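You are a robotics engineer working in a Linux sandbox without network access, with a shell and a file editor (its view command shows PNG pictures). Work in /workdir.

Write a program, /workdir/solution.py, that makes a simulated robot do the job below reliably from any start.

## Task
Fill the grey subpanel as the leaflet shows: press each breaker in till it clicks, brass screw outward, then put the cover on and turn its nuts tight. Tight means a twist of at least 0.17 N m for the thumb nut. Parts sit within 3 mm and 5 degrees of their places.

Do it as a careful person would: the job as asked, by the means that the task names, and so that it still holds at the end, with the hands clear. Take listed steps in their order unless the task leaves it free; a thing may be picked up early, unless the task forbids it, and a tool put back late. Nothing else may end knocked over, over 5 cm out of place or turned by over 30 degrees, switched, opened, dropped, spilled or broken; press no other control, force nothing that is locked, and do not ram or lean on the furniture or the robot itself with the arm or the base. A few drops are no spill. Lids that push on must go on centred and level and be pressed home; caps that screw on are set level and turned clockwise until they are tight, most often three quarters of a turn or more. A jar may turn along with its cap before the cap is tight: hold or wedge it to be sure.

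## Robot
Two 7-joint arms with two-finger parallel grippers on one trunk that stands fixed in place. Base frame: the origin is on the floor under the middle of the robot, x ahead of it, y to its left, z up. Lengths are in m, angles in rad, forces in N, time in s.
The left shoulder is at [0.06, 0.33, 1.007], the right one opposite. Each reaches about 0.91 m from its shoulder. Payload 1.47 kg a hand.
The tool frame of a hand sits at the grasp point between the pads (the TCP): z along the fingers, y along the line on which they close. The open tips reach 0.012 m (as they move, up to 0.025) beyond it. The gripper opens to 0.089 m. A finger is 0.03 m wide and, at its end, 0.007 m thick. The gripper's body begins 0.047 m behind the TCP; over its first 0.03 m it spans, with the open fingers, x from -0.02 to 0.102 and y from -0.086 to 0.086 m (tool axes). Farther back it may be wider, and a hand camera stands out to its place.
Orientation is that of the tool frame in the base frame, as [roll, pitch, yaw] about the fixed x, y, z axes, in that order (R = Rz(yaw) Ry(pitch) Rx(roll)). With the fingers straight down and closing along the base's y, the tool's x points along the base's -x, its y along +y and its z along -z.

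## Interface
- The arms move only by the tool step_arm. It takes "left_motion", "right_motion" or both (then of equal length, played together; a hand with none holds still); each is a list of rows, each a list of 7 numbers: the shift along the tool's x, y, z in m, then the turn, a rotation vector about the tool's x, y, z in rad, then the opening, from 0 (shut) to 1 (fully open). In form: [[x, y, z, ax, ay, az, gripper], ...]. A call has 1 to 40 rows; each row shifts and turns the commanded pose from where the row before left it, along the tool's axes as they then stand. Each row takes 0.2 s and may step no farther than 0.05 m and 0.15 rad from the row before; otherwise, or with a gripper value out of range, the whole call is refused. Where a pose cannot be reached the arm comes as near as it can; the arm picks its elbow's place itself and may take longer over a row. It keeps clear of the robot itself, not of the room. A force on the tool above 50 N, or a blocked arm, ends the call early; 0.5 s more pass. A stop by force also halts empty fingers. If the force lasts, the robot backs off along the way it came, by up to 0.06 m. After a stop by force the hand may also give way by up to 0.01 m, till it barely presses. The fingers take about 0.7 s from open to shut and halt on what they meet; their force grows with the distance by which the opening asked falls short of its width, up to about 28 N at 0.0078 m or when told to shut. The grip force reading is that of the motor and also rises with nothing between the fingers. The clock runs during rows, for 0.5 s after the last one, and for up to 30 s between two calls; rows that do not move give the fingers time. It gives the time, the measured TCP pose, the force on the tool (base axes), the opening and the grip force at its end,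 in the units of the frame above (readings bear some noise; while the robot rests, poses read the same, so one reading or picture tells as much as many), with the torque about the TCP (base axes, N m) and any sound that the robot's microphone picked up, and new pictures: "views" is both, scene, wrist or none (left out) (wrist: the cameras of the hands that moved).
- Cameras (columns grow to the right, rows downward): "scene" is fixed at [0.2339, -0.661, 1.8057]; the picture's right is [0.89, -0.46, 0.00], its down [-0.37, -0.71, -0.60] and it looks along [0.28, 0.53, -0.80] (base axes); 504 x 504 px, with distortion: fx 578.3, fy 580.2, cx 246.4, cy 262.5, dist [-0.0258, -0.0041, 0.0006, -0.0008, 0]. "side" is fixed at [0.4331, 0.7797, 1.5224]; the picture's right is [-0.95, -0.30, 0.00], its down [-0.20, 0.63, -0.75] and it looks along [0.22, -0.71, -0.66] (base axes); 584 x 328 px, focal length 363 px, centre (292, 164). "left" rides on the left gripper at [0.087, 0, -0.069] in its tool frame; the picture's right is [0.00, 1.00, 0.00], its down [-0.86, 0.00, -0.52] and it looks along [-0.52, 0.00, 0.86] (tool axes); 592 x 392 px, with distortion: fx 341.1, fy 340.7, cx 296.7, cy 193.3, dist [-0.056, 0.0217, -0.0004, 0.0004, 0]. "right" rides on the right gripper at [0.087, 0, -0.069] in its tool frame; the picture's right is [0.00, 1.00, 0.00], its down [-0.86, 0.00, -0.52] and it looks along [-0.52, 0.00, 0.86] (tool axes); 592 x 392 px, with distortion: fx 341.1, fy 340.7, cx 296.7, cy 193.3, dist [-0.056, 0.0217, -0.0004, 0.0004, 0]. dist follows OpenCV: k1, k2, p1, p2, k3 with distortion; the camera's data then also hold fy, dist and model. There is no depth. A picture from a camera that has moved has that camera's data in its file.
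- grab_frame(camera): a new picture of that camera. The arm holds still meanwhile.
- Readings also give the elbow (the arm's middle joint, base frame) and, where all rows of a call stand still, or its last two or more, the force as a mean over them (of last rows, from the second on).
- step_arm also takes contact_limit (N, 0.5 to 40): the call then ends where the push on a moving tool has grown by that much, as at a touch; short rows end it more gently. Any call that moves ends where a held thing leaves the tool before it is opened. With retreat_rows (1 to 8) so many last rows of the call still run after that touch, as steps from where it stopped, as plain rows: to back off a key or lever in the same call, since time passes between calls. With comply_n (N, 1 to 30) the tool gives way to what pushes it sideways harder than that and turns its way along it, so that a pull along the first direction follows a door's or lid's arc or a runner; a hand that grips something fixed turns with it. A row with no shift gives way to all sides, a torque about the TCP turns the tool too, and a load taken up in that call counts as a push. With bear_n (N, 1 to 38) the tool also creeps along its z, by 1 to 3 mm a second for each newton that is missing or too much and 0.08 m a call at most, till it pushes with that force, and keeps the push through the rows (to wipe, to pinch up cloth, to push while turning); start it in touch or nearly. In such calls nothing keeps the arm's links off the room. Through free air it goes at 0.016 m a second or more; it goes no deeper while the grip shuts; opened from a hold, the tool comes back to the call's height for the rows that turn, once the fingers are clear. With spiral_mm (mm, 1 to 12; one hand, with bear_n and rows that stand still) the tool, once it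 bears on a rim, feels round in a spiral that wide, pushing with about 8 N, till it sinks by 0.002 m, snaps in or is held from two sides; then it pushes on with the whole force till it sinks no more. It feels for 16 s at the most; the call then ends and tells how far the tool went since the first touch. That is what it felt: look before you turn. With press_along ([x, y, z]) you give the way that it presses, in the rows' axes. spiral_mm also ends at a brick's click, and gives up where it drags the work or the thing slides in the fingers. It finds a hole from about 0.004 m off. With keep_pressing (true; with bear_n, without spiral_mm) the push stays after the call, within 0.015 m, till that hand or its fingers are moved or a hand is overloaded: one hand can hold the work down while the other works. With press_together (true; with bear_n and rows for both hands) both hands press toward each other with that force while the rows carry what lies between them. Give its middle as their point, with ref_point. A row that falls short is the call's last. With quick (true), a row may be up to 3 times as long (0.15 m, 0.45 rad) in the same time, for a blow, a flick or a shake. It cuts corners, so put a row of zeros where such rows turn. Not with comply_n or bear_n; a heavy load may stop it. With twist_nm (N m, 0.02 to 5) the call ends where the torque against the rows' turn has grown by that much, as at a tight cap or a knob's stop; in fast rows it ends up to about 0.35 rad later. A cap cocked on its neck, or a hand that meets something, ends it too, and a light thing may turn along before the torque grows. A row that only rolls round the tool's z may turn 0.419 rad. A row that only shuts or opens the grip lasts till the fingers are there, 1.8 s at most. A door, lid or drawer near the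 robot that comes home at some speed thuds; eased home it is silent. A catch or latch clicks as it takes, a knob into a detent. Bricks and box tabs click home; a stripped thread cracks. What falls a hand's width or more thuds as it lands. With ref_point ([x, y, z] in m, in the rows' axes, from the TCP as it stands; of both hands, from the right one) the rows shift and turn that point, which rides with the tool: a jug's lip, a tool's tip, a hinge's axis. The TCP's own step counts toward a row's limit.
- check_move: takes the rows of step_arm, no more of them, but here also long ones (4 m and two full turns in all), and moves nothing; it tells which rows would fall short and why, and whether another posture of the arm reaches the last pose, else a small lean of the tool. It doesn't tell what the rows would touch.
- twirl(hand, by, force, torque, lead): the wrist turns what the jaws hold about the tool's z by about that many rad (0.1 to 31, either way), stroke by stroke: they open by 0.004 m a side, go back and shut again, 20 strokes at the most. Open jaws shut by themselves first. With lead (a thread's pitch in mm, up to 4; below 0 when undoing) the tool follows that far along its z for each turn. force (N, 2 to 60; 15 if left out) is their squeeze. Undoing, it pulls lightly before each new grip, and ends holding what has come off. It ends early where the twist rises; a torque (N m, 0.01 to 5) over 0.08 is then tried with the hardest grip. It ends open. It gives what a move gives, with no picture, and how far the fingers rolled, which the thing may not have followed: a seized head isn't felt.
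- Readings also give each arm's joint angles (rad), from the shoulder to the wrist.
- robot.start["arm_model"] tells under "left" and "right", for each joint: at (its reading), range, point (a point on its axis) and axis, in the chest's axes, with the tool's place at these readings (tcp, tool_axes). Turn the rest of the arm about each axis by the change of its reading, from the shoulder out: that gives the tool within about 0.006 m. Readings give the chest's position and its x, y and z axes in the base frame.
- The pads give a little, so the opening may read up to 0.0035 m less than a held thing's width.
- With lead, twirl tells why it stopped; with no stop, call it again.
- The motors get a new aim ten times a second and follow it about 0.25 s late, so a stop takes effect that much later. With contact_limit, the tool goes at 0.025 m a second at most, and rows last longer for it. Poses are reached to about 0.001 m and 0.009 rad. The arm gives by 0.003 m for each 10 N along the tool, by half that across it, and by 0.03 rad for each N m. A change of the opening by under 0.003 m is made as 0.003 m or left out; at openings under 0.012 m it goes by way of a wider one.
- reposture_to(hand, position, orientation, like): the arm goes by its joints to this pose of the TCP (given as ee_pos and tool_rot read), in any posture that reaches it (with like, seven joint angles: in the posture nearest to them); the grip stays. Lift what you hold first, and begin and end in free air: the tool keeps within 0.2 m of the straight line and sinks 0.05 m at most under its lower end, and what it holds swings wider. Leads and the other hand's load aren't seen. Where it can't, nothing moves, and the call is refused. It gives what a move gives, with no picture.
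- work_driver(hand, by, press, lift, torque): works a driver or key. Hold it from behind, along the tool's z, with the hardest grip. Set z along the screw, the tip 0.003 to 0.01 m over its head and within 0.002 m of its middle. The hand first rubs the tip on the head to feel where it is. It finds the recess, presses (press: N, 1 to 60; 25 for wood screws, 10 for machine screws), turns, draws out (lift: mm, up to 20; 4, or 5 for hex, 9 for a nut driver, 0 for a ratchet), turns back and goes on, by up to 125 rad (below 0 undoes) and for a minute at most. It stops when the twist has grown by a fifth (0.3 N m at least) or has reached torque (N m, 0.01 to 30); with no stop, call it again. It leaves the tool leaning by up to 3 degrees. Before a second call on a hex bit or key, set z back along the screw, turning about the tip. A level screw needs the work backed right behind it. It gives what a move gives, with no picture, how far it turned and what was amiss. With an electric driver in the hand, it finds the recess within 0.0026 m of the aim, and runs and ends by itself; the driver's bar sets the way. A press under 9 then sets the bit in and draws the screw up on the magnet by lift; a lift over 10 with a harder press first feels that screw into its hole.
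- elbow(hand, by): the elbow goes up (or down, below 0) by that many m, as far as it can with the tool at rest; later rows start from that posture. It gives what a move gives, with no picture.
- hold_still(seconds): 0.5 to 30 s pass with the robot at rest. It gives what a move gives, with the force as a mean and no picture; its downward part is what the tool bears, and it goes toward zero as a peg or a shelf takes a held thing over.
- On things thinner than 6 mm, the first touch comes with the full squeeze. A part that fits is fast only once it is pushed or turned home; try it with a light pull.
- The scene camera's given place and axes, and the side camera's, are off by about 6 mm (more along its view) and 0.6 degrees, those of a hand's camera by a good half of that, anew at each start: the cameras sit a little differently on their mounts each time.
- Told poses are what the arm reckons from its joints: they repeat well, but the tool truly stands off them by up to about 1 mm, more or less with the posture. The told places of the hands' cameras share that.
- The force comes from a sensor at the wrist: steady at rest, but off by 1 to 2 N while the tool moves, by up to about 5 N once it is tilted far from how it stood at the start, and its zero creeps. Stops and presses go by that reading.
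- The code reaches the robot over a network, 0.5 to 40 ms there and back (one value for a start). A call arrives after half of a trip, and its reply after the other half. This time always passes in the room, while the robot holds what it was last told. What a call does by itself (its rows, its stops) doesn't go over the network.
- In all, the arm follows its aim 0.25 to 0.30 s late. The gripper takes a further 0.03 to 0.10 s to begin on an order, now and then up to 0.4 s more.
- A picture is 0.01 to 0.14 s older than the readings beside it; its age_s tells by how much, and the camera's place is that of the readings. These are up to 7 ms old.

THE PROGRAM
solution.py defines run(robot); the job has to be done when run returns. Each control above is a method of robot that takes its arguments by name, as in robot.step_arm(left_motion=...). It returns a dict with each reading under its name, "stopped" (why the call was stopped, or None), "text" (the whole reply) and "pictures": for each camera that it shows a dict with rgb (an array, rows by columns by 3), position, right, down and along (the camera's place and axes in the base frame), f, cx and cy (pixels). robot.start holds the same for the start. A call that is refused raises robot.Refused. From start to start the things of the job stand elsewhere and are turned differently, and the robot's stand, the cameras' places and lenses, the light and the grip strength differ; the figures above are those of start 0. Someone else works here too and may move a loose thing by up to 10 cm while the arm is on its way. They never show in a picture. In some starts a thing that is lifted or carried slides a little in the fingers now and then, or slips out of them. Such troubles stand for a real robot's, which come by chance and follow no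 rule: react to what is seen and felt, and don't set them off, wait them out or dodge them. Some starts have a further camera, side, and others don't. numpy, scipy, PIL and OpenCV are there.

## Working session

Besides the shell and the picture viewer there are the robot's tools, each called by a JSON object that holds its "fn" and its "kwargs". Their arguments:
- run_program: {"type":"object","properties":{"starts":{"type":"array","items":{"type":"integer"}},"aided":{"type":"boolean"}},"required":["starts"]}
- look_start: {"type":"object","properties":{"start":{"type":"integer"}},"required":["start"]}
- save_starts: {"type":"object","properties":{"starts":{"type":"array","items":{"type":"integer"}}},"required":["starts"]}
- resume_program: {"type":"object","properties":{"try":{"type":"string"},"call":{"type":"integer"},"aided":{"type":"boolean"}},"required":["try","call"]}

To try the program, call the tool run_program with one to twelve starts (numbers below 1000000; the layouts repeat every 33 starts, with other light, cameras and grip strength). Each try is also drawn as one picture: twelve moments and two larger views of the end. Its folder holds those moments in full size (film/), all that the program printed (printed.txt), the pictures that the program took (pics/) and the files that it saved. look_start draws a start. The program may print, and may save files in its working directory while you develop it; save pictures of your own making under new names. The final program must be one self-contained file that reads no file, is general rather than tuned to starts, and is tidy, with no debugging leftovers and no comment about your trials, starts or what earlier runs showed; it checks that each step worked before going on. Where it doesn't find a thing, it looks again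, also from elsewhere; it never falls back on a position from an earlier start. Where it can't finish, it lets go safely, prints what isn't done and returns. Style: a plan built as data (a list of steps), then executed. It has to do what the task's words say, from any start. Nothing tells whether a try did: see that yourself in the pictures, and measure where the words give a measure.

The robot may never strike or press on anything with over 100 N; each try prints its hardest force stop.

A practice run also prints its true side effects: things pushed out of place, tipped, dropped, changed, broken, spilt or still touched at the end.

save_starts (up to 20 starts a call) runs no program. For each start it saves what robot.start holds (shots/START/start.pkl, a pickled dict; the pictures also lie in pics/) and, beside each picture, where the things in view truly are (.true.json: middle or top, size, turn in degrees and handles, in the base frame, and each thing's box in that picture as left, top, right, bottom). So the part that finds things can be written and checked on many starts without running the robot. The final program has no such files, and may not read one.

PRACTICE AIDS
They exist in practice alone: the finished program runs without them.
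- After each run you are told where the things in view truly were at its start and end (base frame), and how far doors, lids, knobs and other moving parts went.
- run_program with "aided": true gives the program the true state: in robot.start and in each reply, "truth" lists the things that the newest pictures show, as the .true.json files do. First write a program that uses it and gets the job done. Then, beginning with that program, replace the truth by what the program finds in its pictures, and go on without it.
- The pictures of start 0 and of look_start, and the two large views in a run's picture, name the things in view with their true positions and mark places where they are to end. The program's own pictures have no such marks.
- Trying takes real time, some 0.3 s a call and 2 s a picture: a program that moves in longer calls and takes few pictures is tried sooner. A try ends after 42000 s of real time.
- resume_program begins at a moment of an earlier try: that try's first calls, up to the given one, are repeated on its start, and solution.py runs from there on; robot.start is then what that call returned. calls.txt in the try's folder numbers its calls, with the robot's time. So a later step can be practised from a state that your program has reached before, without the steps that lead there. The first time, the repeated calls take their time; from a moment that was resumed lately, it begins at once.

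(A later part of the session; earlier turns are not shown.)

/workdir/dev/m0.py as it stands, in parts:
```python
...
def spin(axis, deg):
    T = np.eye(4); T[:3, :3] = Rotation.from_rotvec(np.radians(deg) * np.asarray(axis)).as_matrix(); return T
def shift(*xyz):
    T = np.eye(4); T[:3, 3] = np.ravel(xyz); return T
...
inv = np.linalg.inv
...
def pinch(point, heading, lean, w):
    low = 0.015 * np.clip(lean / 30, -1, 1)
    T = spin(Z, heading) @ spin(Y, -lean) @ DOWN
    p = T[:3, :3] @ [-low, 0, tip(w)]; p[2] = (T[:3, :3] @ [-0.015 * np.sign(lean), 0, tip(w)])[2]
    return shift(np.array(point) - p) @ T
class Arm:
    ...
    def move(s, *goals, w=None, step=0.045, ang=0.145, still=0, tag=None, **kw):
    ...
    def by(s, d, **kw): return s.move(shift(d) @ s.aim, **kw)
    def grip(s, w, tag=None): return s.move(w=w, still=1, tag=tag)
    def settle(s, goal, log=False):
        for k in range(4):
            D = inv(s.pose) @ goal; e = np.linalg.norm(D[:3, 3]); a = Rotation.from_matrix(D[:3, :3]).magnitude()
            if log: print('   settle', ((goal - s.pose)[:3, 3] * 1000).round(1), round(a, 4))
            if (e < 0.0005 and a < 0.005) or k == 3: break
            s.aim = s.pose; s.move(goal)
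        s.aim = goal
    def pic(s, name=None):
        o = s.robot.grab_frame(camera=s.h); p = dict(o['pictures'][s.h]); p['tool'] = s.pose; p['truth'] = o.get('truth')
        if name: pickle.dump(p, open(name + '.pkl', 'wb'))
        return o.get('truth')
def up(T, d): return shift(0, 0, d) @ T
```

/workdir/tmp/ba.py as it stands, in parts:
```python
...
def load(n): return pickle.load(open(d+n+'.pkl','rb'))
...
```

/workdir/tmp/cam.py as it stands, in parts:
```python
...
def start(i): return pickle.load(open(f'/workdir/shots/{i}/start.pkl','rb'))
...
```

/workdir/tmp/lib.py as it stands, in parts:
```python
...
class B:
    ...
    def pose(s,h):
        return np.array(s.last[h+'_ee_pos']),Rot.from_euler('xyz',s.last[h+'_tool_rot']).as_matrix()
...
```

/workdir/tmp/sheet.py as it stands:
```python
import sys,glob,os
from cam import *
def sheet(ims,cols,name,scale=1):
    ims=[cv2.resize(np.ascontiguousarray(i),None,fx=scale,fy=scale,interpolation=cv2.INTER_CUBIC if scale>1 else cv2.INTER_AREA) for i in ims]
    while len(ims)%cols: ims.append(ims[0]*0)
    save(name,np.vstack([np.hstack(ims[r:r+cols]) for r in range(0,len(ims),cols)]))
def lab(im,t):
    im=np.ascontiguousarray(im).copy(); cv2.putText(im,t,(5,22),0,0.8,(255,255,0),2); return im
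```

```bash
cd /workdir/runs && for d in 015_start*; do echo == $d; grep -E "^JOB|LOST|MOVED|in hand|OFF|PUSHED|held thing" $d/printed.txt | python3 -c "
import sys,re
out=''
for l in sys.stdin:
    l=l.strip()
    if l.startswith('JOB'): p=l.split(); out+='\n'+p[1]+' '+p[3]+' '+' '.join(p[-4:])+': '
    elif l.startswith('in hand'): out+=' ih'+re.sub(r'\s+',' ',l[7:l.index('grasp')])
    elif l.startswith('OFF'): out+=' |'+re.sub(r'\s+',' ',l[3:])
    elif l.startswith('PUSHED'): out+=' >'+l[6:]
    elif l.startswith('STOP'): out+=' LEFT@'+l[4:36]+l[l.index('stopped')+7:l.index('stopped')+17]
    else: out+=' '+l[:4]
print(out)
"; done
```

```text
== 015_start101

0 main -1 1.5 90 0:  ih [ 0.2 -0.1 1.1] -90.0 0  | [0. 2.5] dz -0.3 lat [-0.1 0.9] > 4 dz -1.6 snap
1 blue 1 5 90 32:  LEFT@ 40.3 [ 0.5622 -0.3083  0.9115]  in row 2  ih [ -8.3 -172.3 -97.5] -78.0 0  LOST
2 white 1 6 90 25:  ih [-0.3 0.6 -0.2] 89.0 1  | [1.5 0. ] dz -1.6 lat [ 1.6 -0.1] > 9 dz -1.8 None
3 blue -1 3 -90 10:  MOVE ih [ 4. 4.5 -11.7] -88.0 12  LOST
4 red -1 4 -90 10:  ih [-0.4 -0.8 -0.3] -90.0 0  | [-1.5 2.5] dz -0.1 lat [0. 1.1] > 5 dz -1.4 snap
5 red -1 6 -90 0:  ih [-0.8 1.4 -7.3] -90.0 0  | [-2.5 -1.5] dz 35.7 lat [2.7 1.1] | [-0. -0.] dz 35.3 lat [4.4 1.6] > 4 dz 35.3 None
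6 white -1 5 -90 0:  MOVE ih [-1.2 -0.7 -0.5] -90.0 2  | [ 1.5 -1.5] dz 86.5 lat [ 8.1 -6.4] | [ 0. -0.] dz 86.1 lat [10.6 -7.9] > 8 dz 85.9 None
7 blue -1 8 -90 0:  ih [-0.3 -0.4 -0. ] -90.0 0  | [-1.5 0. ] dz 32.5 lat [ 1.8 -0.6] | [-0. 0.] dz 32.6 lat [ 2.4 -0.9] > 4 dz 32.3 None
8 blue -1 7 -90 0:  ih [-0.3 -0.6 -0.1] -90.0 0  | [-2.5 0. ] dz 35.2 lat [1.2 0.6] | [-0. 0.] dz 34.9 lat [2.8 1.4] > 4 dz 35.1 None
== 015_start102

0 main -1 1.5 90 0:  ih [ 0.1 -0.3 0.3] -90.0 0  | [ 0. -2.5] dz 8.5 lat [-0.7 -3.2] | [ 0. -0.] dz 0.2 lat [-0.3 -0.1] > 5 dz -1.6 snap
1 white 1 5 90 32:  ih [-0.1 1.2 0.8] 90.0 0  | [ 0. -1.5] dz -0.6 lat [ 0.4 -1.1] > 3 dz -1.8 snap
2 red 1 6 90 25:  ih [-0.6 0.3 0.1] 90.0 0  | [1.5 0. ] dz 0.9 lat [0.5 0.4] > 9 dz -1.9 snap
3 blue -1 3 -90 10:  ih [-0.5 7. -0.7] -90.0 0  | [2.5 0. ] dz 60.9 lat [ 7.4 -2.5] | [0. 0.] dz 59.9 lat [10.7 -5. ] > 8 dz 59.5 None
4 blue -1 4 -90 10:  ih [-0.7 -0.5 -0.2] -90.0 0  | [ 0. -1.5] dz 34.9 lat [ 4.1 -1.2] | [ 0. -0.] dz 35.0 lat [ 5.1 -0.5] > 4 dz 34.8 None
5 red -1 6 -90 0:  ih [-0.8 -0.3 -0.9] -90.0 0  | [-1.5 0. ] dz 34.5 lat [2.2 1.8] | [-0. 0.] dz 34.4 lat [2.9 2.1] > 3 dz 34.3 None
6 red -1 5 -90 0:  ih [-0.4 0.1 -0.1] -90.0 0  | [0. 2.5] dz 36.4 lat [2.1 1.8] | [0. 0.] dz 34.6 lat [2.4 1. ] > 4 dz 34.7 None
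7 blue -1 8 -90 0:  ih [ 0.2 -1. 0.3] -90.0 0  | [0. 0.] dz -0.2 lat [0. 0.4] > 6 dz -1.7 snap
8 white -1 7 -90 0:  ih [-0.2 -0.1 0.2] -90.0 0  | [0. 2.5] dz 4.6 lat [0.9 1.3] | [0. 0.] dz 8.2 lat [0.5 0.7] > 10 dz 7.1 None
== 015_start103

0 main -1 1.5 90 0:  ih [ 0. -0.3 0.9] -90.0 0  | [0. 0.] dz -0.6 lat [ 0. -0.3] > 3 dz -1.7 snap
1 red 1 5 90 32:  LEFT@ 43.2 [ 0.7474 -0.0385  0.9174]  in row 30 ih [-65.8 -50.9 -97.6] 180.0 90  LOST
2 white 1 6 90 25:  ih [-0.4 0.3 -0.1] 90.0 0  | [-2.5 0. ] dz -0.9 lat [-0.6 -0.7] > 9 dz -1.8 None
3 red -1 3 -90 10:  ih [ 0.3 0.3 -2.9] -90.0 0  | [ 0. -1.5] dz 3.4 lat [ 0.3 -1.6] | [ 0. -0.] dz 3.9 lat [0. 0.] > 11 dz -0.8 None
4 blue -1 4 -90 10:  ih [-0.4 -0.2 -0.4] -90.0 0  | [0. 1.5] dz 5.2 lat [0. 0.7] | [0. 0.] dz 4.7 lat [0.2 0. ] > 8 dz -1.9 snap
5 blue -1 6 -90 0:  ih [-0.3 0.1 0.1] -90.0 0  | [2.5 0. ] dz 32.0 lat [3.3 4.5] | [0. 0.] dz 31.7 lat [1.7 4.2] > 4 dz 31.8 None
6 blue -1 5 -90 0:  LEFT@ 186.4 [ 0.7084 -0.2245  0.9076] in row 2  ih [ -2.7 -0.6 -62.8] -90.0 31  LOST
7 red -1 8 -90 0:  ih [ 0.5 0.1 -0.2] -90.0 0  | [ 1.5 -2.5] dz 34.8 lat [ 6.3 -2.1] | [ 0. -0.] dz 34.6 lat [ 6.1 -0.3] > 3 dz 34.4 None
8 white -1 7 -90 0:  LEFT@ 228.3 [ 0.7231 -0.352   0.9086] in row 2  ih [ 79. 26.8 -85.5] 90.0 0  LOST
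== 015_start104

0 main -1 1.5 90 0:  ih [-0.1 -0.4 0.1] -90.0 0  | [0. 2.5] dz 0.4 lat [0. 1.] > 3 dz -1.2 snap
1 blue 1 5 90 32:  ih [-0.1 -0.7 0.2] 90.0 0  | [ 0. -2.5] dz 4.7 lat [ 0.2 -0.9] | [ 0. -0.] dz -1.5 lat [ 0.4 -0.2] > 9 dz -2.1 None
2 red 1 6 90 25:  ih [-0.2 -0.1 0.5] 90.0 0  | [-2.5 1.5] dz 10.4 lat [-2.9 1.5] | [-0. 0.] dz 0.1 lat [ 0.2 -0.1] > 7 dz -1.7 snap
3 blue -1 3 -90 10:  LEFT@ 120.4 [ 0.5865 -0.3015  0.9097] in row 2  ih [ 77.8 -50.6 -86.2] 89.0 0  LOST
4 white -1 4 -90 10:  ih [-0.3 0.2 0.3] -90.0 0  | [0. 0.] dz -1.6 lat [ 0.4 -0.4] > 8 dz -1.8 None
5 red -1 6 -90 0:  MOVE ih [ 78.2 1.3 -86.6] 90.0 0  LOST
6 blue -1 5 -90 0:  ih [-0. -1.2 -1.1] -90.0 0  | [ 0. -1.5] dz 34.3 lat [2.9 1.1] | [ 0. -0.] dz 34.1 lat [3.8 2.1] > 5 dz 33.9 None
7 white -1 8 -90 0:  ih [ 0.4 -0.1 0.5] -90.0 0  | [1.5 1.5] dz 7.4 lat [0.6 2. ] | [0. 0.] dz -2.1 lat [0.6 0.6] > 7 dz -2.1 None
8 red -1 7 -90 0:  ih [ 0. -0.5 0.7] -90.0 0  | [ 0. -1.5] dz 34.9 lat [ 4.6 -0.5] | [ 0. -0.] dz 35.0 lat [ 5. -0.3] > 4 dz 34.8 None
== 015_start105

0 main -1 1.5 90 0:  ih [ 0.3 -0.2 0.9] -90.0 0  | [-1.5 1.5] dz -0.6 lat [-1.1 0.8] > 5 dz -2.4 snap
1 red 1 5 90 32:  ih [ 1.1 0.3 -0.1] 90.0 1  | [ 0. -2.5] dz -0.9 lat [-0.3 -1.7] > 9 dz -3.1 None
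2 white 1 6 90 25:  ih [ 0.4 0.6 -0.6] 91.0 0  | [-1.5 -1.5] dz 34.0 lat [ 0.3 -0.1] | [-0. -0.] dz 34.0 lat [ 0.7 -0.3] > 5 dz 33.6 None
3 blue -1 3 -90 10:  ih [ 0.7 -1. -0.3] -90.0 0  | [-1.5 0. ] dz 2.7 lat [-1. 0.3] > 9 dz -3.0 None
4 red -1 4 -90 10:  ih [ 0.6 -0.2 -0.5] -90.0 0  | [-1.5 0. ] dz 2.5 lat [-0.8 -0.1] > 7 dz -2.8 snap
5 blue -1 6 -90 0:  ih [1.1 0. 0.2] -90.0 0  | [ 0. -1.5] dz 7.9 lat [-0.6 -2.2] | [ 0. -0.] dz -1.8 lat [-0.4 -0.1] > 8 dz -3.0 None
6 white -1 5 -90 0:  ih [ 0.9 -0.4 -0.3] -90.0 0  | [1.5 0. ] dz 12.5 lat [1.7 0.1] | [0. 0.] dz 12.1 lat [-0.3 0.1] > 9 dz 11.9 None
7 blue -1 8 -90 0:  ih [ 0.7 -0.1 0.2] -90.0 0  | [ 0. -2.5] dz -0.3 lat [ 0. -1.4] > 2 dz -1.6 snap
8 red -1 7 -90 0:  ih [0.3 1.2 0.8] -90.0 0  | [2.5 1.5] dz 13.5 lat [3.8 0.7] | [0. 0.] dz 12.4 lat [0.7 0.2] > 9 dz 12.3 None
== 015_start106

0 main -1 1.5 90 0:  ih [-0.2 0.3 -0.7] -90.0 0  | [0. 2.5] dz 0.7 lat [-0.7 0.5] > 3 dz -0.9 snap
1 red 1 5 90 32:  ih [-0.5 -0.6 -0.8] 90.0 0  | [-2.5 1.5] dz -1.0 lat [-0.8 0.4] > 9 dz -2.0 None
2 white 1 6 90 25:  ih [ 0.3 -0. 0.3] 90.0 1  | [ 0. -1.5] dz -0.1 lat [ 0.3 -0.6] > 9 dz -2.3 None
3 red -1 3 -90 10:  ih [-0.7 1.1 0.7] -90.0 0  | [-1.5 0. ] dz 9.4 lat [-2.9 -0.2] | [-0. 0.] dz 7.9 lat [ 0.7 -0.5] > 11 dz 3.8 None
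4 blue -1 4 -90 10:  ih [-0.3 0. 0.3] -90.0 0  | [-2.5 0. ] dz 5.4 lat [-1.3 -1.7] | [-0. 0.] dz 4.6 lat [0.4 0.3] > 7 dz -0.5 snap
5 blue -1 6 -90 0:  ih [-0.3 -0.4 1.1] -90.0 0  | [0. 2.5] dz 5.0 lat [0.8 2. ] | [0. 0.] dz -2.0 lat [-0.4 0.3] > 7 dz -2.1 None
6 red -1 5 -90 0:  ih [ 0.2 -0. -0.6] -90.0 0  | [-1.5 1.5] dz 68.5 lat [4.8 0.1] | [-0. 0.] dz 61.9 lat [8.3 2.9] > 11 dz 34.9 None
7 blue -1 8 -90 0:  ih [ 0.1 0.6 -0.7] -90.0 0  | [ 0. -1.5] dz 0.1 lat [-0.3 -0.6] > 3 dz -0.9 snap
== 015_start107

0 main -1 1.5 90 0:  ih [-0.1 -0.4 0.4] -90.0 0  | [-2.5 0. ] dz 10.2 lat [-2.9 0.4] | [-0. 0.] dz -0.1 lat [-0.2 0.2] > 5 dz -1.9 snap
1 blue 1 5 90 32:  ih [ 0.8 0.6 -0. ] 90.0 1  | [0. 0.] dz -1.4 lat [ 0.4 -0.9] > 9 dz -2.4 None
2 red 1 6 90 25:  ih [-0.3 1.2 0.5] 90.0 0  | [ 0. -2.5] dz -0.6 lat [ 0.4 -1.5] > 5 dz -1.7 snap
3 red -1 3 -90 10:  ih [ 0.3 -0.2 -0.6] -90.0 0  | [2.5 2.5] dz 11.1 lat [3.6 0.9] | [0. 0.] dz 3.2 lat [-0.4 0.3] > 11 dz -1.4 None
4 blue -1 4 -90 10:  ih [-0.2 0.4 -0.3] -90.0 0  | [ 0. -1.5] dz 5.1 lat [ 0. -0.8] | [ 0. -0.] dz 4.1 lat [0.5 0. ] > 6 dz 2.3 snap
5 white -1 6 -90 0:  ih [ 0.1 -0.1 0.8] -90.0 0  | [1.5 0. ] dz 7.7 lat [0.7 0.2] | [0. 0.] dz -0.3 lat [0.2 0.6] > 3 dz -1.6 snap
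6 blue -1 5 -90 0:  ih [-0.7 -0.9 -0.5] -90.0 0  | [1.5 0. ] dz 9.5 lat [ 1.7 -0.3] | [0. 0.] dz 8.3 lat [0.2 0.1] > 10 dz 7.1 None
7 white -1 8 -90 0:  ih [-0.5 0.2 -1.9] -90.0 0  | [ 0. -1.5] dz 0.2 lat [0.2 0.2] > 7 dz -2.6 None
8 blue -1 7 -90 0:  ih [-0.2 -0.7 0.3] -90.0 0  | [ 2.5 -1.5] dz 9.2 lat [ 1.3 -0.6] | [ 0. -0.] dz 7.7 lat [-0.3 0.3] > 10 dz 7.2 None
== 015_start108

0 main -1 1.5 90 0:  ih [-0.8 -1.5 0.1] -90.0 0  | [0. 2.5] dz -0.2 lat [-0.5 1.5] > 4 dz -1.6 snap
1 red 1 5 90 32:  ih [-0.4 -2. -0.6] 90.0 1  | [ 0. -2.5] dz 8.9 lat [ 1. -2.1] | [ 0. -0.] dz -0.8 lat [0.2 0.9] > 9 dz -1.5 None
2 blue 1 6 90 25:  LEFT@ 78.9 [ 0.5727 -0.3095  0.8182]  in row 1  ih [ 0.4 -2.5 -0.6] 90.0 1  | [ 0. -2.5] dz 5.1 lat [-0.2 -1.3] | [ 0. -0.] dz -0.7 lat [0.2 0.3] > 9 dz -1.8 None
3 red -1 3 -90 10:  ih [ 0.6 -0.7 -0.6] -90.0 0  | [ 0. -1.5] dz 3.8 lat [-0.1 -0.4] | [ 0. -0.] dz 7.9 lat [-0.1 0.6] > 11 dz -0.4 None
4 white -1 4 -90 10:  ih [ 0.5 -1.6 -0.6] -90.0 0  | [0. 0.] dz 5.0 lat [-0.3 0. ] | [0. 0.] dz 4.9 lat [-0.2 0.1] > 9 dz -0.5 snap
5 blue -1 6 -90 0:  ih [0.5 0.3 0.8] -90.0 0  | [0. 0.] dz -1.5 lat [ 0.3 -0.1] > 7 dz -1.6 None
6 blue -1 5 -90 0:  ih [0.1 0.1 0.6] -90.0 0  | [0. 2.5] dz 62.3 lat [8. 4.2] | [0. 0.] dz 62.4 lat [9.4 1.4] > 8 dz 61.9 None
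7 blue -1 8 -90 0:  ih [-0.4 -0.3 0.2] -90.0 0  | [ 1.5 -1.5] dz 8.2 lat [ 0.8 -2.4] | [ 0. -0.] dz 0.0 lat [0.1 0.1] > 2 dz -1.4 snap
8 white -1 7 -90 0:  ih [0.3 0.2 0.3] -90.0 0  | [0. 2.5] dz 8.3 lat [0.5 3.2] | [0. 0.] dz 9.2 lat [0.1 0.2] > 10 dz 8.6 None
```

```bash
cd /workdir/runs && grep -h -E "MOVED|held thing" 015_start*/printed.txt | cut -c1-250; for d in 015_start101 015_start104 015_start106; do grep -E "^JOB|snap" $d/printed.txt | cut -c1-60,130-260; done | cut -c1-170 | head -50; cd ../tmp; python3 - <<'EOF'
from sheet import *
ims=[]
for d,n in [(101,'scene1'),(103,'scene1'),(103,'scene6'),(103,'scene8'),(104,'scene3'),(104,'scene5')]:
    ims.append(lab(cv2.resize(pickle.load(open(f'../runs/015_start{d}/{n}.pkl','rb'))['rgb'],(560,560)),f'{d} {n}'))
sheet(ims,3,'a.png')
EOF
```

```text
STOP 40.3 [ 0.5622 -0.3083  0.9115] F [-0.2 -0.3 -1.8] M [-0.12, 0.01, -0.01] w 0.014 3.3 q4 1.726 stopped in row 2 (right hand): the held thing left the tool; the comma 
MOVED {'name': 'blue breaker', 'centre': [0.6, -0.426, 0.776], 'size': [0.025, 0.076, 0.071], 'yaw': -92.0, 'tilt': 10, 'foot_top_z': [0.739, 0.813]}
MOVED {'name': 'white breaker', 'centre': [0.701, -0.414, 0.776], 'size': [0.025, 0.076, 0.071], 'yaw': -65.0, 'tilt': 0, 'foot_top_z': [0.74, 0.811]}
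STOP 43.2 [ 0.7474 -0.0385  0.9174] F [ 0.3 -0.7  0.4] M [0.04, 0.05, 0.01] w 0.0 22.1 q4 0.649 stopped in row 30 (right hand): the held thing left the tool; the comm 
STOP 186.4 [ 0.7084 -0.2245  0.9076] F [ 0.1 -0.1  0. ] M [0.0, 0.03, -0.01] w 0.0 19.4 q4 1.15 stopped in row 2 (right hand): the held thing left the tool; the comma 
STOP 228.3 [ 0.7231 -0.352   0.9086] F [ 0.2 -0.1  0. ] M [0.02, 0.07, -0.01] w 0.0008 2.7 q4 1.101 stopped in row 2 (right hand): the held thing left the tool; the comma 
STOP 120.4 [ 0.5865 -0.3015  0.9097] F [0.1 0.  0.5] M [-0.01, 0.02, -0.01] w 0.0 17.6 q4 1.908 stopped in row 2 (right hand): the held thing left the tool; the comma 
MOVED {'name': 'red breaker', 'centre': [0.596, -0.196, 0.752], 'size': [0.025, 0.076, 0.071], 'yaw': -97.0, 'tilt': 90, 'foot_top_z': [0.74, 0.765]}
STOP 78.9 [ 0.5727 -0.3095  0.8182] F [-0.3  0.6  2.4] M [0.02, -0.01, 0.0] w 0.0557 0.0 q4 2.037 stopped in row 1 (right hand): the held thing left the tool; the comma 
JOB 0 left main breaker [0.595, 0.274, 0.776] -102.0 -1 1.5 
   push 17.9 [0.6756 0.056  0.8268] F [-11.1   0.5  23.8] M 
   PUSHED 4 dz -1.6 snap
JOB 1 right blue breaker [0.563, -0.308, 0.775] -111.0 1 5 9
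JOB 2 right white breaker [0.572, -0.374, 0.775] -87.0 1 6 9
JOB 3 right blue breaker [0.592, -0.428, 0.775] -92.0 -1 3 -
JOB 4 right red breaker [0.595, -0.255, 0.775] -90.0 -1 4 -9
   push 120.5 [ 0.6761 -0.0049  0.8292] F [-11.   -8.5  29.3
   PUSHED 5 dz -1.4 snap
JOB 5 right red breaker [0.597, -0.203, 0.775] -78.0 -1 6 -9
JOB 6 right white breaker [0.694, -0.413, 0.775] -67.0 -1 5 
JOB 7 right blue breaker [0.713, -0.303, 0.775] -95.0 -1 8 -
JOB 8 right blue breaker [0.746, -0.205, 0.775] -78.0 -1 7 -
JOB 0 left main breaker [0.574, 0.269, 0.776] -91.0 -1 1.5 9
   push 19.0 [0.6757 0.0562 0.8272] F [-9.  -1.4 18.6] M [0.
   PUSHED 3 dz -1.2 snap
JOB 1 right blue breaker [0.554, -0.43, 0.775] -90.0 1 5 90 
JOB 2 right red breaker [0.564, -0.203, 0.775] -95.0 1 6 90 
   push 109.3 [ 0.755  -0.057   0.8308] F [-18.1  -7.   35.2
   PUSHED 7 dz -1.7 snap
JOB 3 right blue breaker [0.587, -0.302, 0.775] -89.0 -1 3 -
JOB 4 right white breaker [0.588, -0.365, 0.775] -68.0 -1 4 
JOB 5 right red breaker [0.595, -0.255, 0.775] -90.0 -1 6 -9
JOB 6 right blue breaker [0.693, -0.213, 0.775] -82.0 -1 5 -
JOB 7 right white breaker [0.705, -0.365, 0.775] -90.0 -1 8 
JOB 8 right red breaker [0.745, -0.419, 0.775] -72.0 -1 7 -9
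JOB 0 left main breaker [0.603, 0.29, 0.776] -97.0 -1 1.5 90
   push 19.2 [0.6755 0.0555 0.8275] F [-8.9 -0.1 18.6] M [0.
   PUSHED 3 dz -0.9 snap
JOB 1 right red breaker [0.596, -0.194, 0.775] -92.0 1 5 90 
JOB 2 right white breaker [0.607, -0.404, 0.775] -98.0 1 6 9
JOB 3 right red breaker [0.61, -0.238, 0.775] -95.0 -1 3 -90
JOB 4 right blue breaker [0.611, -0.302, 0.775] -81.0 -1 4 -
   push 162.0 [ 0.6758 -0.0066  0.8301] F [-11.3  -5.   17.4
   PUSHED 7 dz -0.5 snap
JOB 5 right blue breaker [0.657, -0.466, 0.775] -92.0 -1 6 -
JOB 6 right red breaker [0.713, -0.314, 0.775] -82.0 -1 5 -9
JOB 7 right blue breaker [0.717, -0.192, 0.775] -89.0 -1 8 -
   push 261.2 [ 0.6759 -0.1094  0.8275] F [-9.7 -3.7 20.6] M
   PUSHED 3 dz -0.9 snap
```

View /workdir/tmp/a.png

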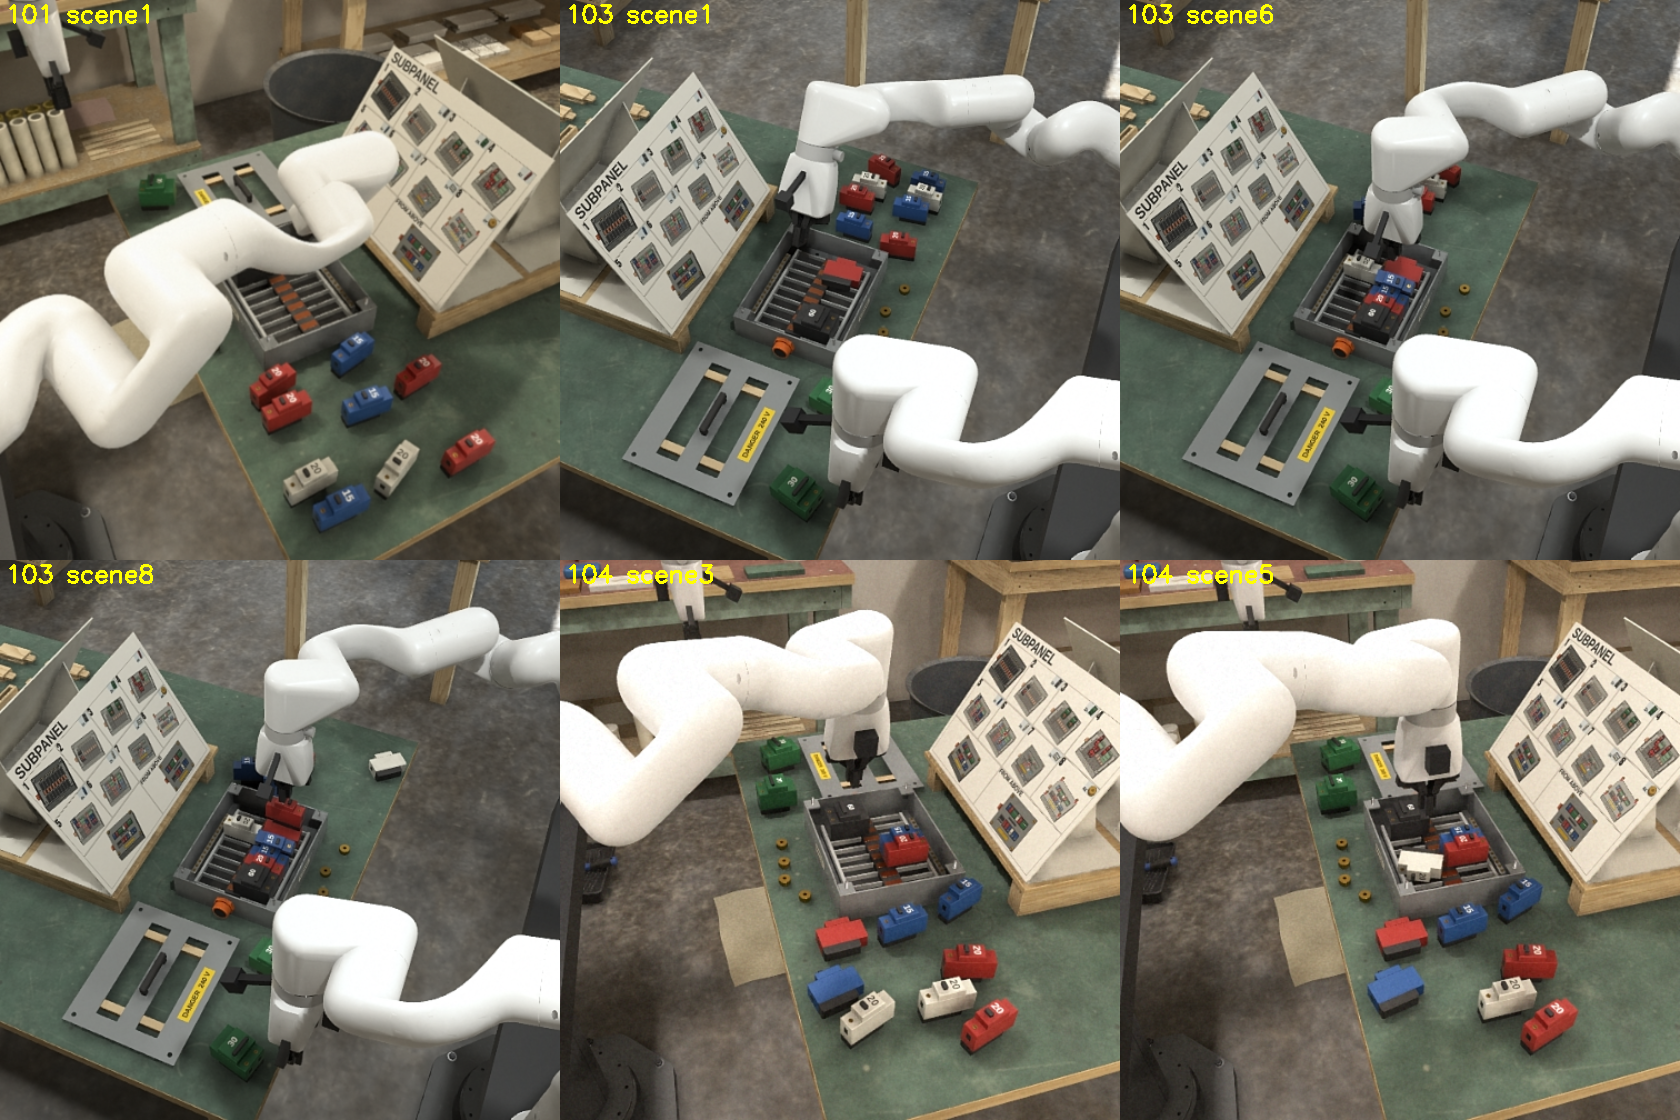

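```bash
cd /workdir/runs && sed -n '/^JOB 4/,/^JOB 5/p' 015_start104/printed.txt | cut -c1-175; sed -n '/^JOB 1/,/^JOB 2/p' 015_start106/printed.txt | cut -c1-175;  sed -n '/^JOB 2/,/in hand/p' 015_start108/printed.txt | cut -c1-175; cd ../tmp; python3 - <<'EOF'
from sheet import *
ims=[]
for d,n in [(104,'pre4'),(104,'held4'),(104,'post4'),(102,'pre3'),(102,'held3'),(101,'held5'),(106,'held1'),(106,'post1'),(105,'post1')]:
    ims.append(lab(pickle.load(open(f'../runs/015_start{d}/{n}.pkl','rb'))['rgb'],f'{d} {n}'))
sheet(ims,3,'a.png')
EOF
```

```text
JOB 4 right white breaker [0.588, -0.365, 0.775] -68.0 -1 4 -90 10
grip 128.8 [ 0.5871 -0.3646  0.8187] F [-0.1  0.   0.5] M [-0.01, 0.03, 0.0] w 0.0399 27.6 q4 1.897  
lift 129.9 [ 0.5879 -0.3639  0.9093] F [ 0.2  0.2 -0.8] M [-0.03, 0.04, 0.0] w 0.0399 27.9 q4 1.801  
carried 132.7 [ 0.6752 -0.0066  0.9155] F [ 0.2  0.1 -0.6] M [-0.02, 0.04, 0.0] w 0.0399 27.6 q4 1.03  
   in hand [-0.3  0.2  0.3] -90.0 0 grasp err [-0.2 -0.7  0.6]
STOP 138.0 [ 0.6761 -0.0069  0.829 ] F [-0.4 -0.2  1.1] M [-0.01, 0.04, 0.0] w 0.0399 27.9 q4 1.155 stopped in row 6 (right hand): the force on the tool changed by as muc 
   OFF [0. 0.] dz -1.6 lat [ 0.4 -0.4]
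   push 138.8 [ 0.6761 -0.0068  0.829 ] F [-3.3 -1.6  6.1] M [-0.06, 0.09, -0.05] w 0.0399 27.6 q4 1.154  
   push 139.6 [ 0.6761 -0.0068  0.829 ] F [-4.3 -2.  10.2] M [-0.12, 0.11, -0.15] w 0.0399 28.0 q4 1.152  
   push 140.4 [ 0.6761 -0.0068  0.829 ] F [-7.9 -4.7 16.3] M [-0.12, 0.53, -0.05] w 0.0399 28.2 q4 1.15  
   push 141.1 [ 0.6761 -0.0068  0.829 ] F [-9.3 -4.4 20.2] M [-0.2, 0.28, -0.13] w 0.0399 28.0 q4 1.15  
   push 141.9 [ 0.6761 -0.0068  0.829 ] F [-14.5  -7.9  26.4] M [-0.32, 0.58, 0.02] w 0.0399 27.9 q4 1.15  
   push 142.7 [ 0.6761 -0.0068  0.8289] F [-15.3  -8.   30.7] M [-0.25, 0.61, -0.03] w 0.0399 27.5 q4 1.152  
   push 143.5 [ 0.6761 -0.0067  0.8288] F [-17.7  -9.3  35.7] M [-0.31, 0.75, 0.01] w 0.0399 28.0 q4 1.148  
   push 144.3 [ 0.6762 -0.0066  0.8288] F [-20.6 -11.   41. ] M [-0.4, 0.88, 0.06] w 0.0399 27.8 q4 1.145  
STOP 145.1 [ 0.6762 -0.0065  0.8288] F [-3.1 -1.   3.8] M [-0.05, 0.17, 0.02] w 0.0399 27.8 q4 1.15 stopped in row 1 (right hand): the force on the tool passed its limit  
   PUSHED 8 dz -1.8 None
   eased 145.9 [ 0.6757 -0.0067  0.861 ] F [ 0.4 -0.2 -1.9] M [0.03, 0.08, 0.01] w 0.0399 27.8 q4 1.114  
   clear 148.0 [ 0.6772 -0.0067  0.9143] F [ 0.  -0.2  0.6] M [0.02, 0.02, -0.01] w 0.0504 0.0 q4 1.016  
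   END {'name': 'white breaker', 'centre': [0.668, -0.062, 0.775], 'size': [0.025, 0.076, 0.071], 'yaw': 0.0, 'tilt': 90, 'foot_top_z': [0.762, 0.787]}
JOB 5 right red breaker [0.595, -0.255, 0.775] -90.0 -1 6 -90 0
JOB 1 right red breaker [0.596, -0.194, 0.775] -92.0 1 5 90 32
   settle [-1.3  0.3 -0.6] 0.0019
   settle [-0.1 -0.7  1. ] 0.0021
   settle [-0.7  0.3 -0.1] 0.0028
   settle [ 0.7 -0.3 -0.3] 0.0015
grip 35.0 [ 0.5953 -0.1946  0.8216] F [ 1.4 -1.   0.5] M [0.2, 0.18, -0.11] w 0.0399 27.9 q4 1.613  
lift 35.9 [ 0.5947 -0.1943  0.9114] F [ 1.3 -0.7 -1.3] M [0.09, 0.19, -0.12] w 0.0399 27.9 q4 1.536  
carried 42.6 [ 0.7526 -0.0316  0.9187] F [-0.8  1.5 -0.2] M [-0.26, -0.1, -0.06] w 0.0399 27.7 q4 0.51  
   in hand [-0.5 -0.6 -0.8] 90.0 0 grasp err [0.6 0.7 0.1]
STOP 47.9 [ 0.7535 -0.0322  0.8317] F [1.8 1.1 0.9] M [-0.2, -0.26, -0.03] w 0.0399 27.6 q4 0.778 stopped in row 6 (right hand): the force on the tool changed by as muc 
   OFF [-2.5  1.5] dz -1.0 lat [-0.8  0.4]
   push 48.7 [ 0.7538 -0.0322  0.8316] F [ 1.  -0.4  4.5] M [-0.23, -0.21, -0.02] w 0.0399 28.6 q4 0.764  
   push 49.4 [ 0.754  -0.0322  0.8316] F [-0.2 -0.5  9.5] M [-0.32, -0.04, -0.06] w 0.0399 27.6 q4 0.75  
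   push 50.1 [ 0.7543 -0.0323  0.8316] F [-1.3 -0.9 14.3] M [-0.35, 0.09, -0.06] w 0.0399 28.7 q4 0.742  
   push 50.9 [ 0.7543 -0.0323  0.8315] F [-5.  -2.8 20.1] M [-0.38, 0.19, -0.02] w 0.0399 28.0 q4 0.74  
   push 51.6 [ 0.7543 -0.0321  0.8315] F [-6.8 -2.9 23.2] M [-0.34, 0.31, -0.04] w 0.0399 27.1 q4 0.744  
   push 52.3 [ 0.7543 -0.0318  0.8313] F [-7.8 -2.3 26.8] M [-0.29, 0.23, 0.0] w 0.0399 28.1 q4 0.759  
   push 53.1 [ 0.7544 -0.0306  0.831 ] F [-11.5  -2.8  32.1] M [-0.21, 0.24, 0.03] w 0.0399 27.9 q4 0.757  
   push 53.9 [ 0.7545 -0.0301  0.8308] F [-9.7 -1.5 36.2] M [-0.19, 0.44, 0.03] w 0.0399 28.3 q4 0.747  
   push 54.6 [ 0.7546 -0.0301  0.8307] F [-12.3  -2.8  40.9] M [-0.21, 0.49, 0.07] w 0.0399 27.8 q4 0.745  
   push 55.4 [ 0.7547 -0.0301  0.8307] F [-14.2  -3.6  45.3] M [-0.23, 0.66, 0.08] w 0.0399 27.8 q4 0.74  
   PUSHED 9 dz -2.0 None
   eased 56.1 [ 0.754  -0.0291  0.8309] F [ 2.8  2.9 -0.8] M [-0.08, -0.4, -0.16] w 0.0399 27.6 q4 0.757  
   clear 58.4 [ 0.7524 -0.0309  0.8812] F [-0.5  0.7  0.3] M [-0.12, -0.06, -0.04] w 0.0504 0.0 q4 0.684  
   END {'name': 'red breaker', 'centre': [0.754, -0.033, 0.786], 'size': [0.025, 0.076, 0.071], 'yaw': 90.0, 'tilt': 0, 'foot_top_z': [0.75, 0.821]}
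JOB 2 right white breaker [0.607, -0.404, 0.775] -98.0 1 6 90 25
JOB 2 right blue breaker [0.579, -0.306, 0.775] -80.0 1 6 90 25
STOP 78.9 [ 0.5727 -0.3095  0.8182] F [-0.3  0.6  2.4] M [0.02, -0.01, 0.0] w 0.0557 0.0 q4 2.037 stopped in row 1 (right hand): the held thing left the tool; the comma 
grip 83.2 [ 0.5807 -0.3075  0.8218] F [-0.9  0.5  0.1] M [-0.04, -0.08, 0.03] w 0.04 27.8 q4 2.014  
lift 84.1 [ 0.5797 -0.3073  0.9096] F [-0.5  0.1 -1.3] M [-0.04, -0.08, 0.03] w 0.04 27.9 q4 1.953  
carried 90.6 [ 0.7535 -0.0575  0.9173] F [ 0.1  0.4 -1.4] M [-0.02, 0.01, 0.01] w 0.04 27.8 q4 0.431  
   in hand [ 0.4 -2.5 -0.6] 90.0 1 grasp err [ 0.7 -1.4 -0.4]
```

View /workdir/tmp/a.png

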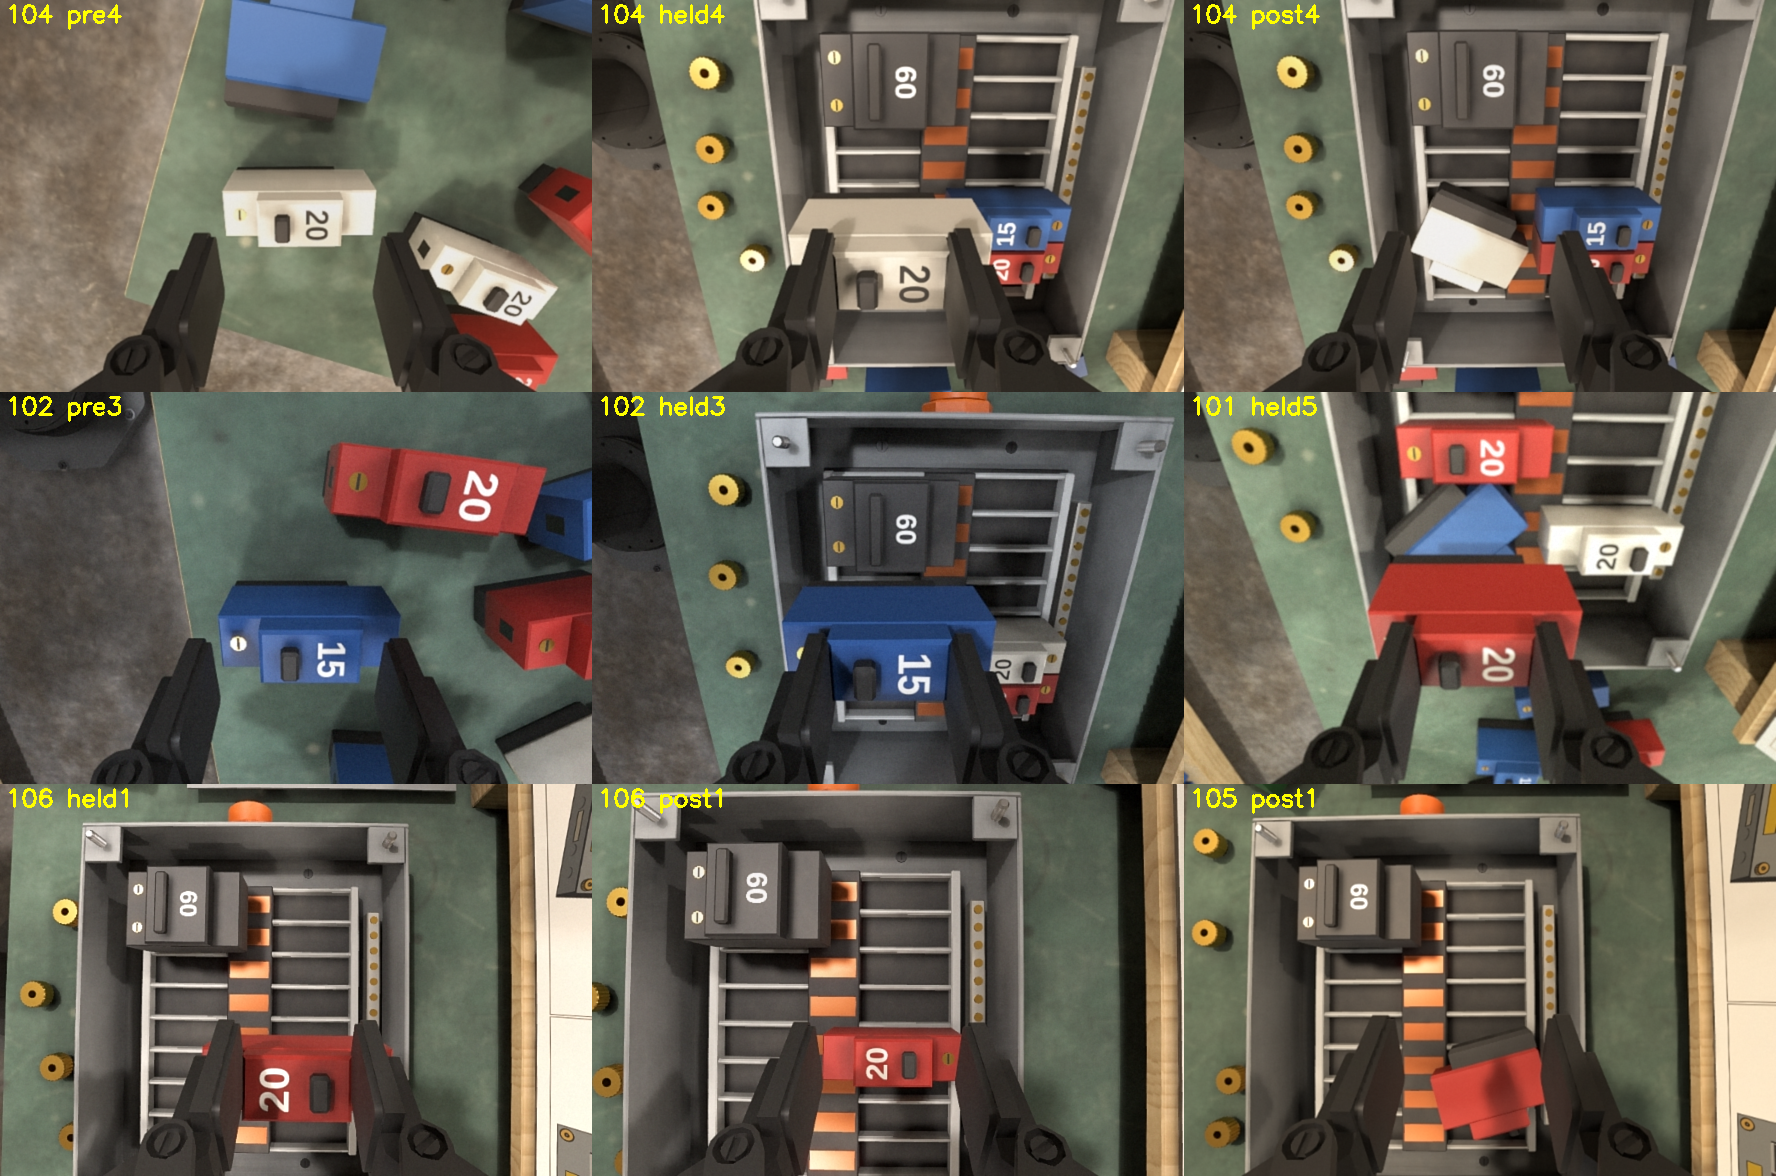

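```bash
cd /workdir && cat > dev/e11.py <<'EOF'
def run(robot):
    import sys; sys.stdout=open('log.txt','w',buffering=1)
    a=Arm(robot,'right')
    truth=robot.start['truth']
    def frame(t): return shift(t['centre'][0],t['centre'][1],0.74)@spin(Z,t['yaw']-90)
    S=sorted([t for t in truth if t['name'].split()[0] in('red','blue','white') and t['centre'][0]<0.70 and t['centre'][1]>-0.44],key=lambda t:t['centre'][0])
    G=pinch((0.003,0,0.0642-0.032),180,10,0.025)
    def near(T,name,c): return min([u for u in T if u['name']==name],key=lambda u:np.linalg.norm(np.subtract(u['centre'],c)),default=None)
    for n in range(12):
        t=S[n%len(S)]; B=frame(t); print('JOB',n,t['name'],t['centre'],t['yaw'])
        a.move(up(B@G,0.12),up(B@G,0.06),w=0.034)
        t2=near(a.pic(),t['name'],t['centre'])
        if t2['tilt']>5: print('SKIP',t2); continue
        if np.linalg.norm(np.subtract(t2['centre'],t['centre']))>0.004: print('MOVED',t2)
        B=frame(t2); a.move(up(B@G,0.04)); a.settle(up(B@G,0.04))
        if a.move(B@G,step=0.01,contact_limit=8)['stopped']: a.by(Z*0.06); continue
        a.grip(0,tag='grip'); Gm=inv(B)@a.pose
        def check(tag):
            T=a.o.get('truth') if n%2 and a.o.get('truth') else a.pic()
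            c=a.pose@inv(Gm)@[0,0,0.0355,1]; u=near(T,t['name'],c[:3]); d=(u['centre']-c[:3])*1000
            print('  ',tag,'truth' in a.o,a.o['clock'],d.round(1),u['yaw'],u['tilt'],a.width,a.o['right_grasp_force'],a.force, 'SLID' if np.linalg.norm(d)>2 else '')
            if a.width<0.02: print('LOST',u); a.pic('lost%d'%n); return False
            return True
        ok=True
        for tag,d in (('l1',Z*0.012),('l2',Z*0.03),('l3',Z*0.048),('c1',[0.05,0.08,0]),('c2',[0.03,0.08,0]),('back',[-0.08,-0.16,0]),('down',-Z*0.06)):
            a.by(d); ok=check(tag)
            if not ok: break
        if ok:
            a.move(up(B@G,-0.005),step=0.005,contact_limit=3); a.grip(0.034); a.by(Z*0.07); S[n%len(S)]=near(a.pic(),t['name'],t['centre'])
    sys.stdout=sys.__stdout__
EOF
cat dev/m0.py dev/e11.py > solution.py
```

```text
(no output)
```

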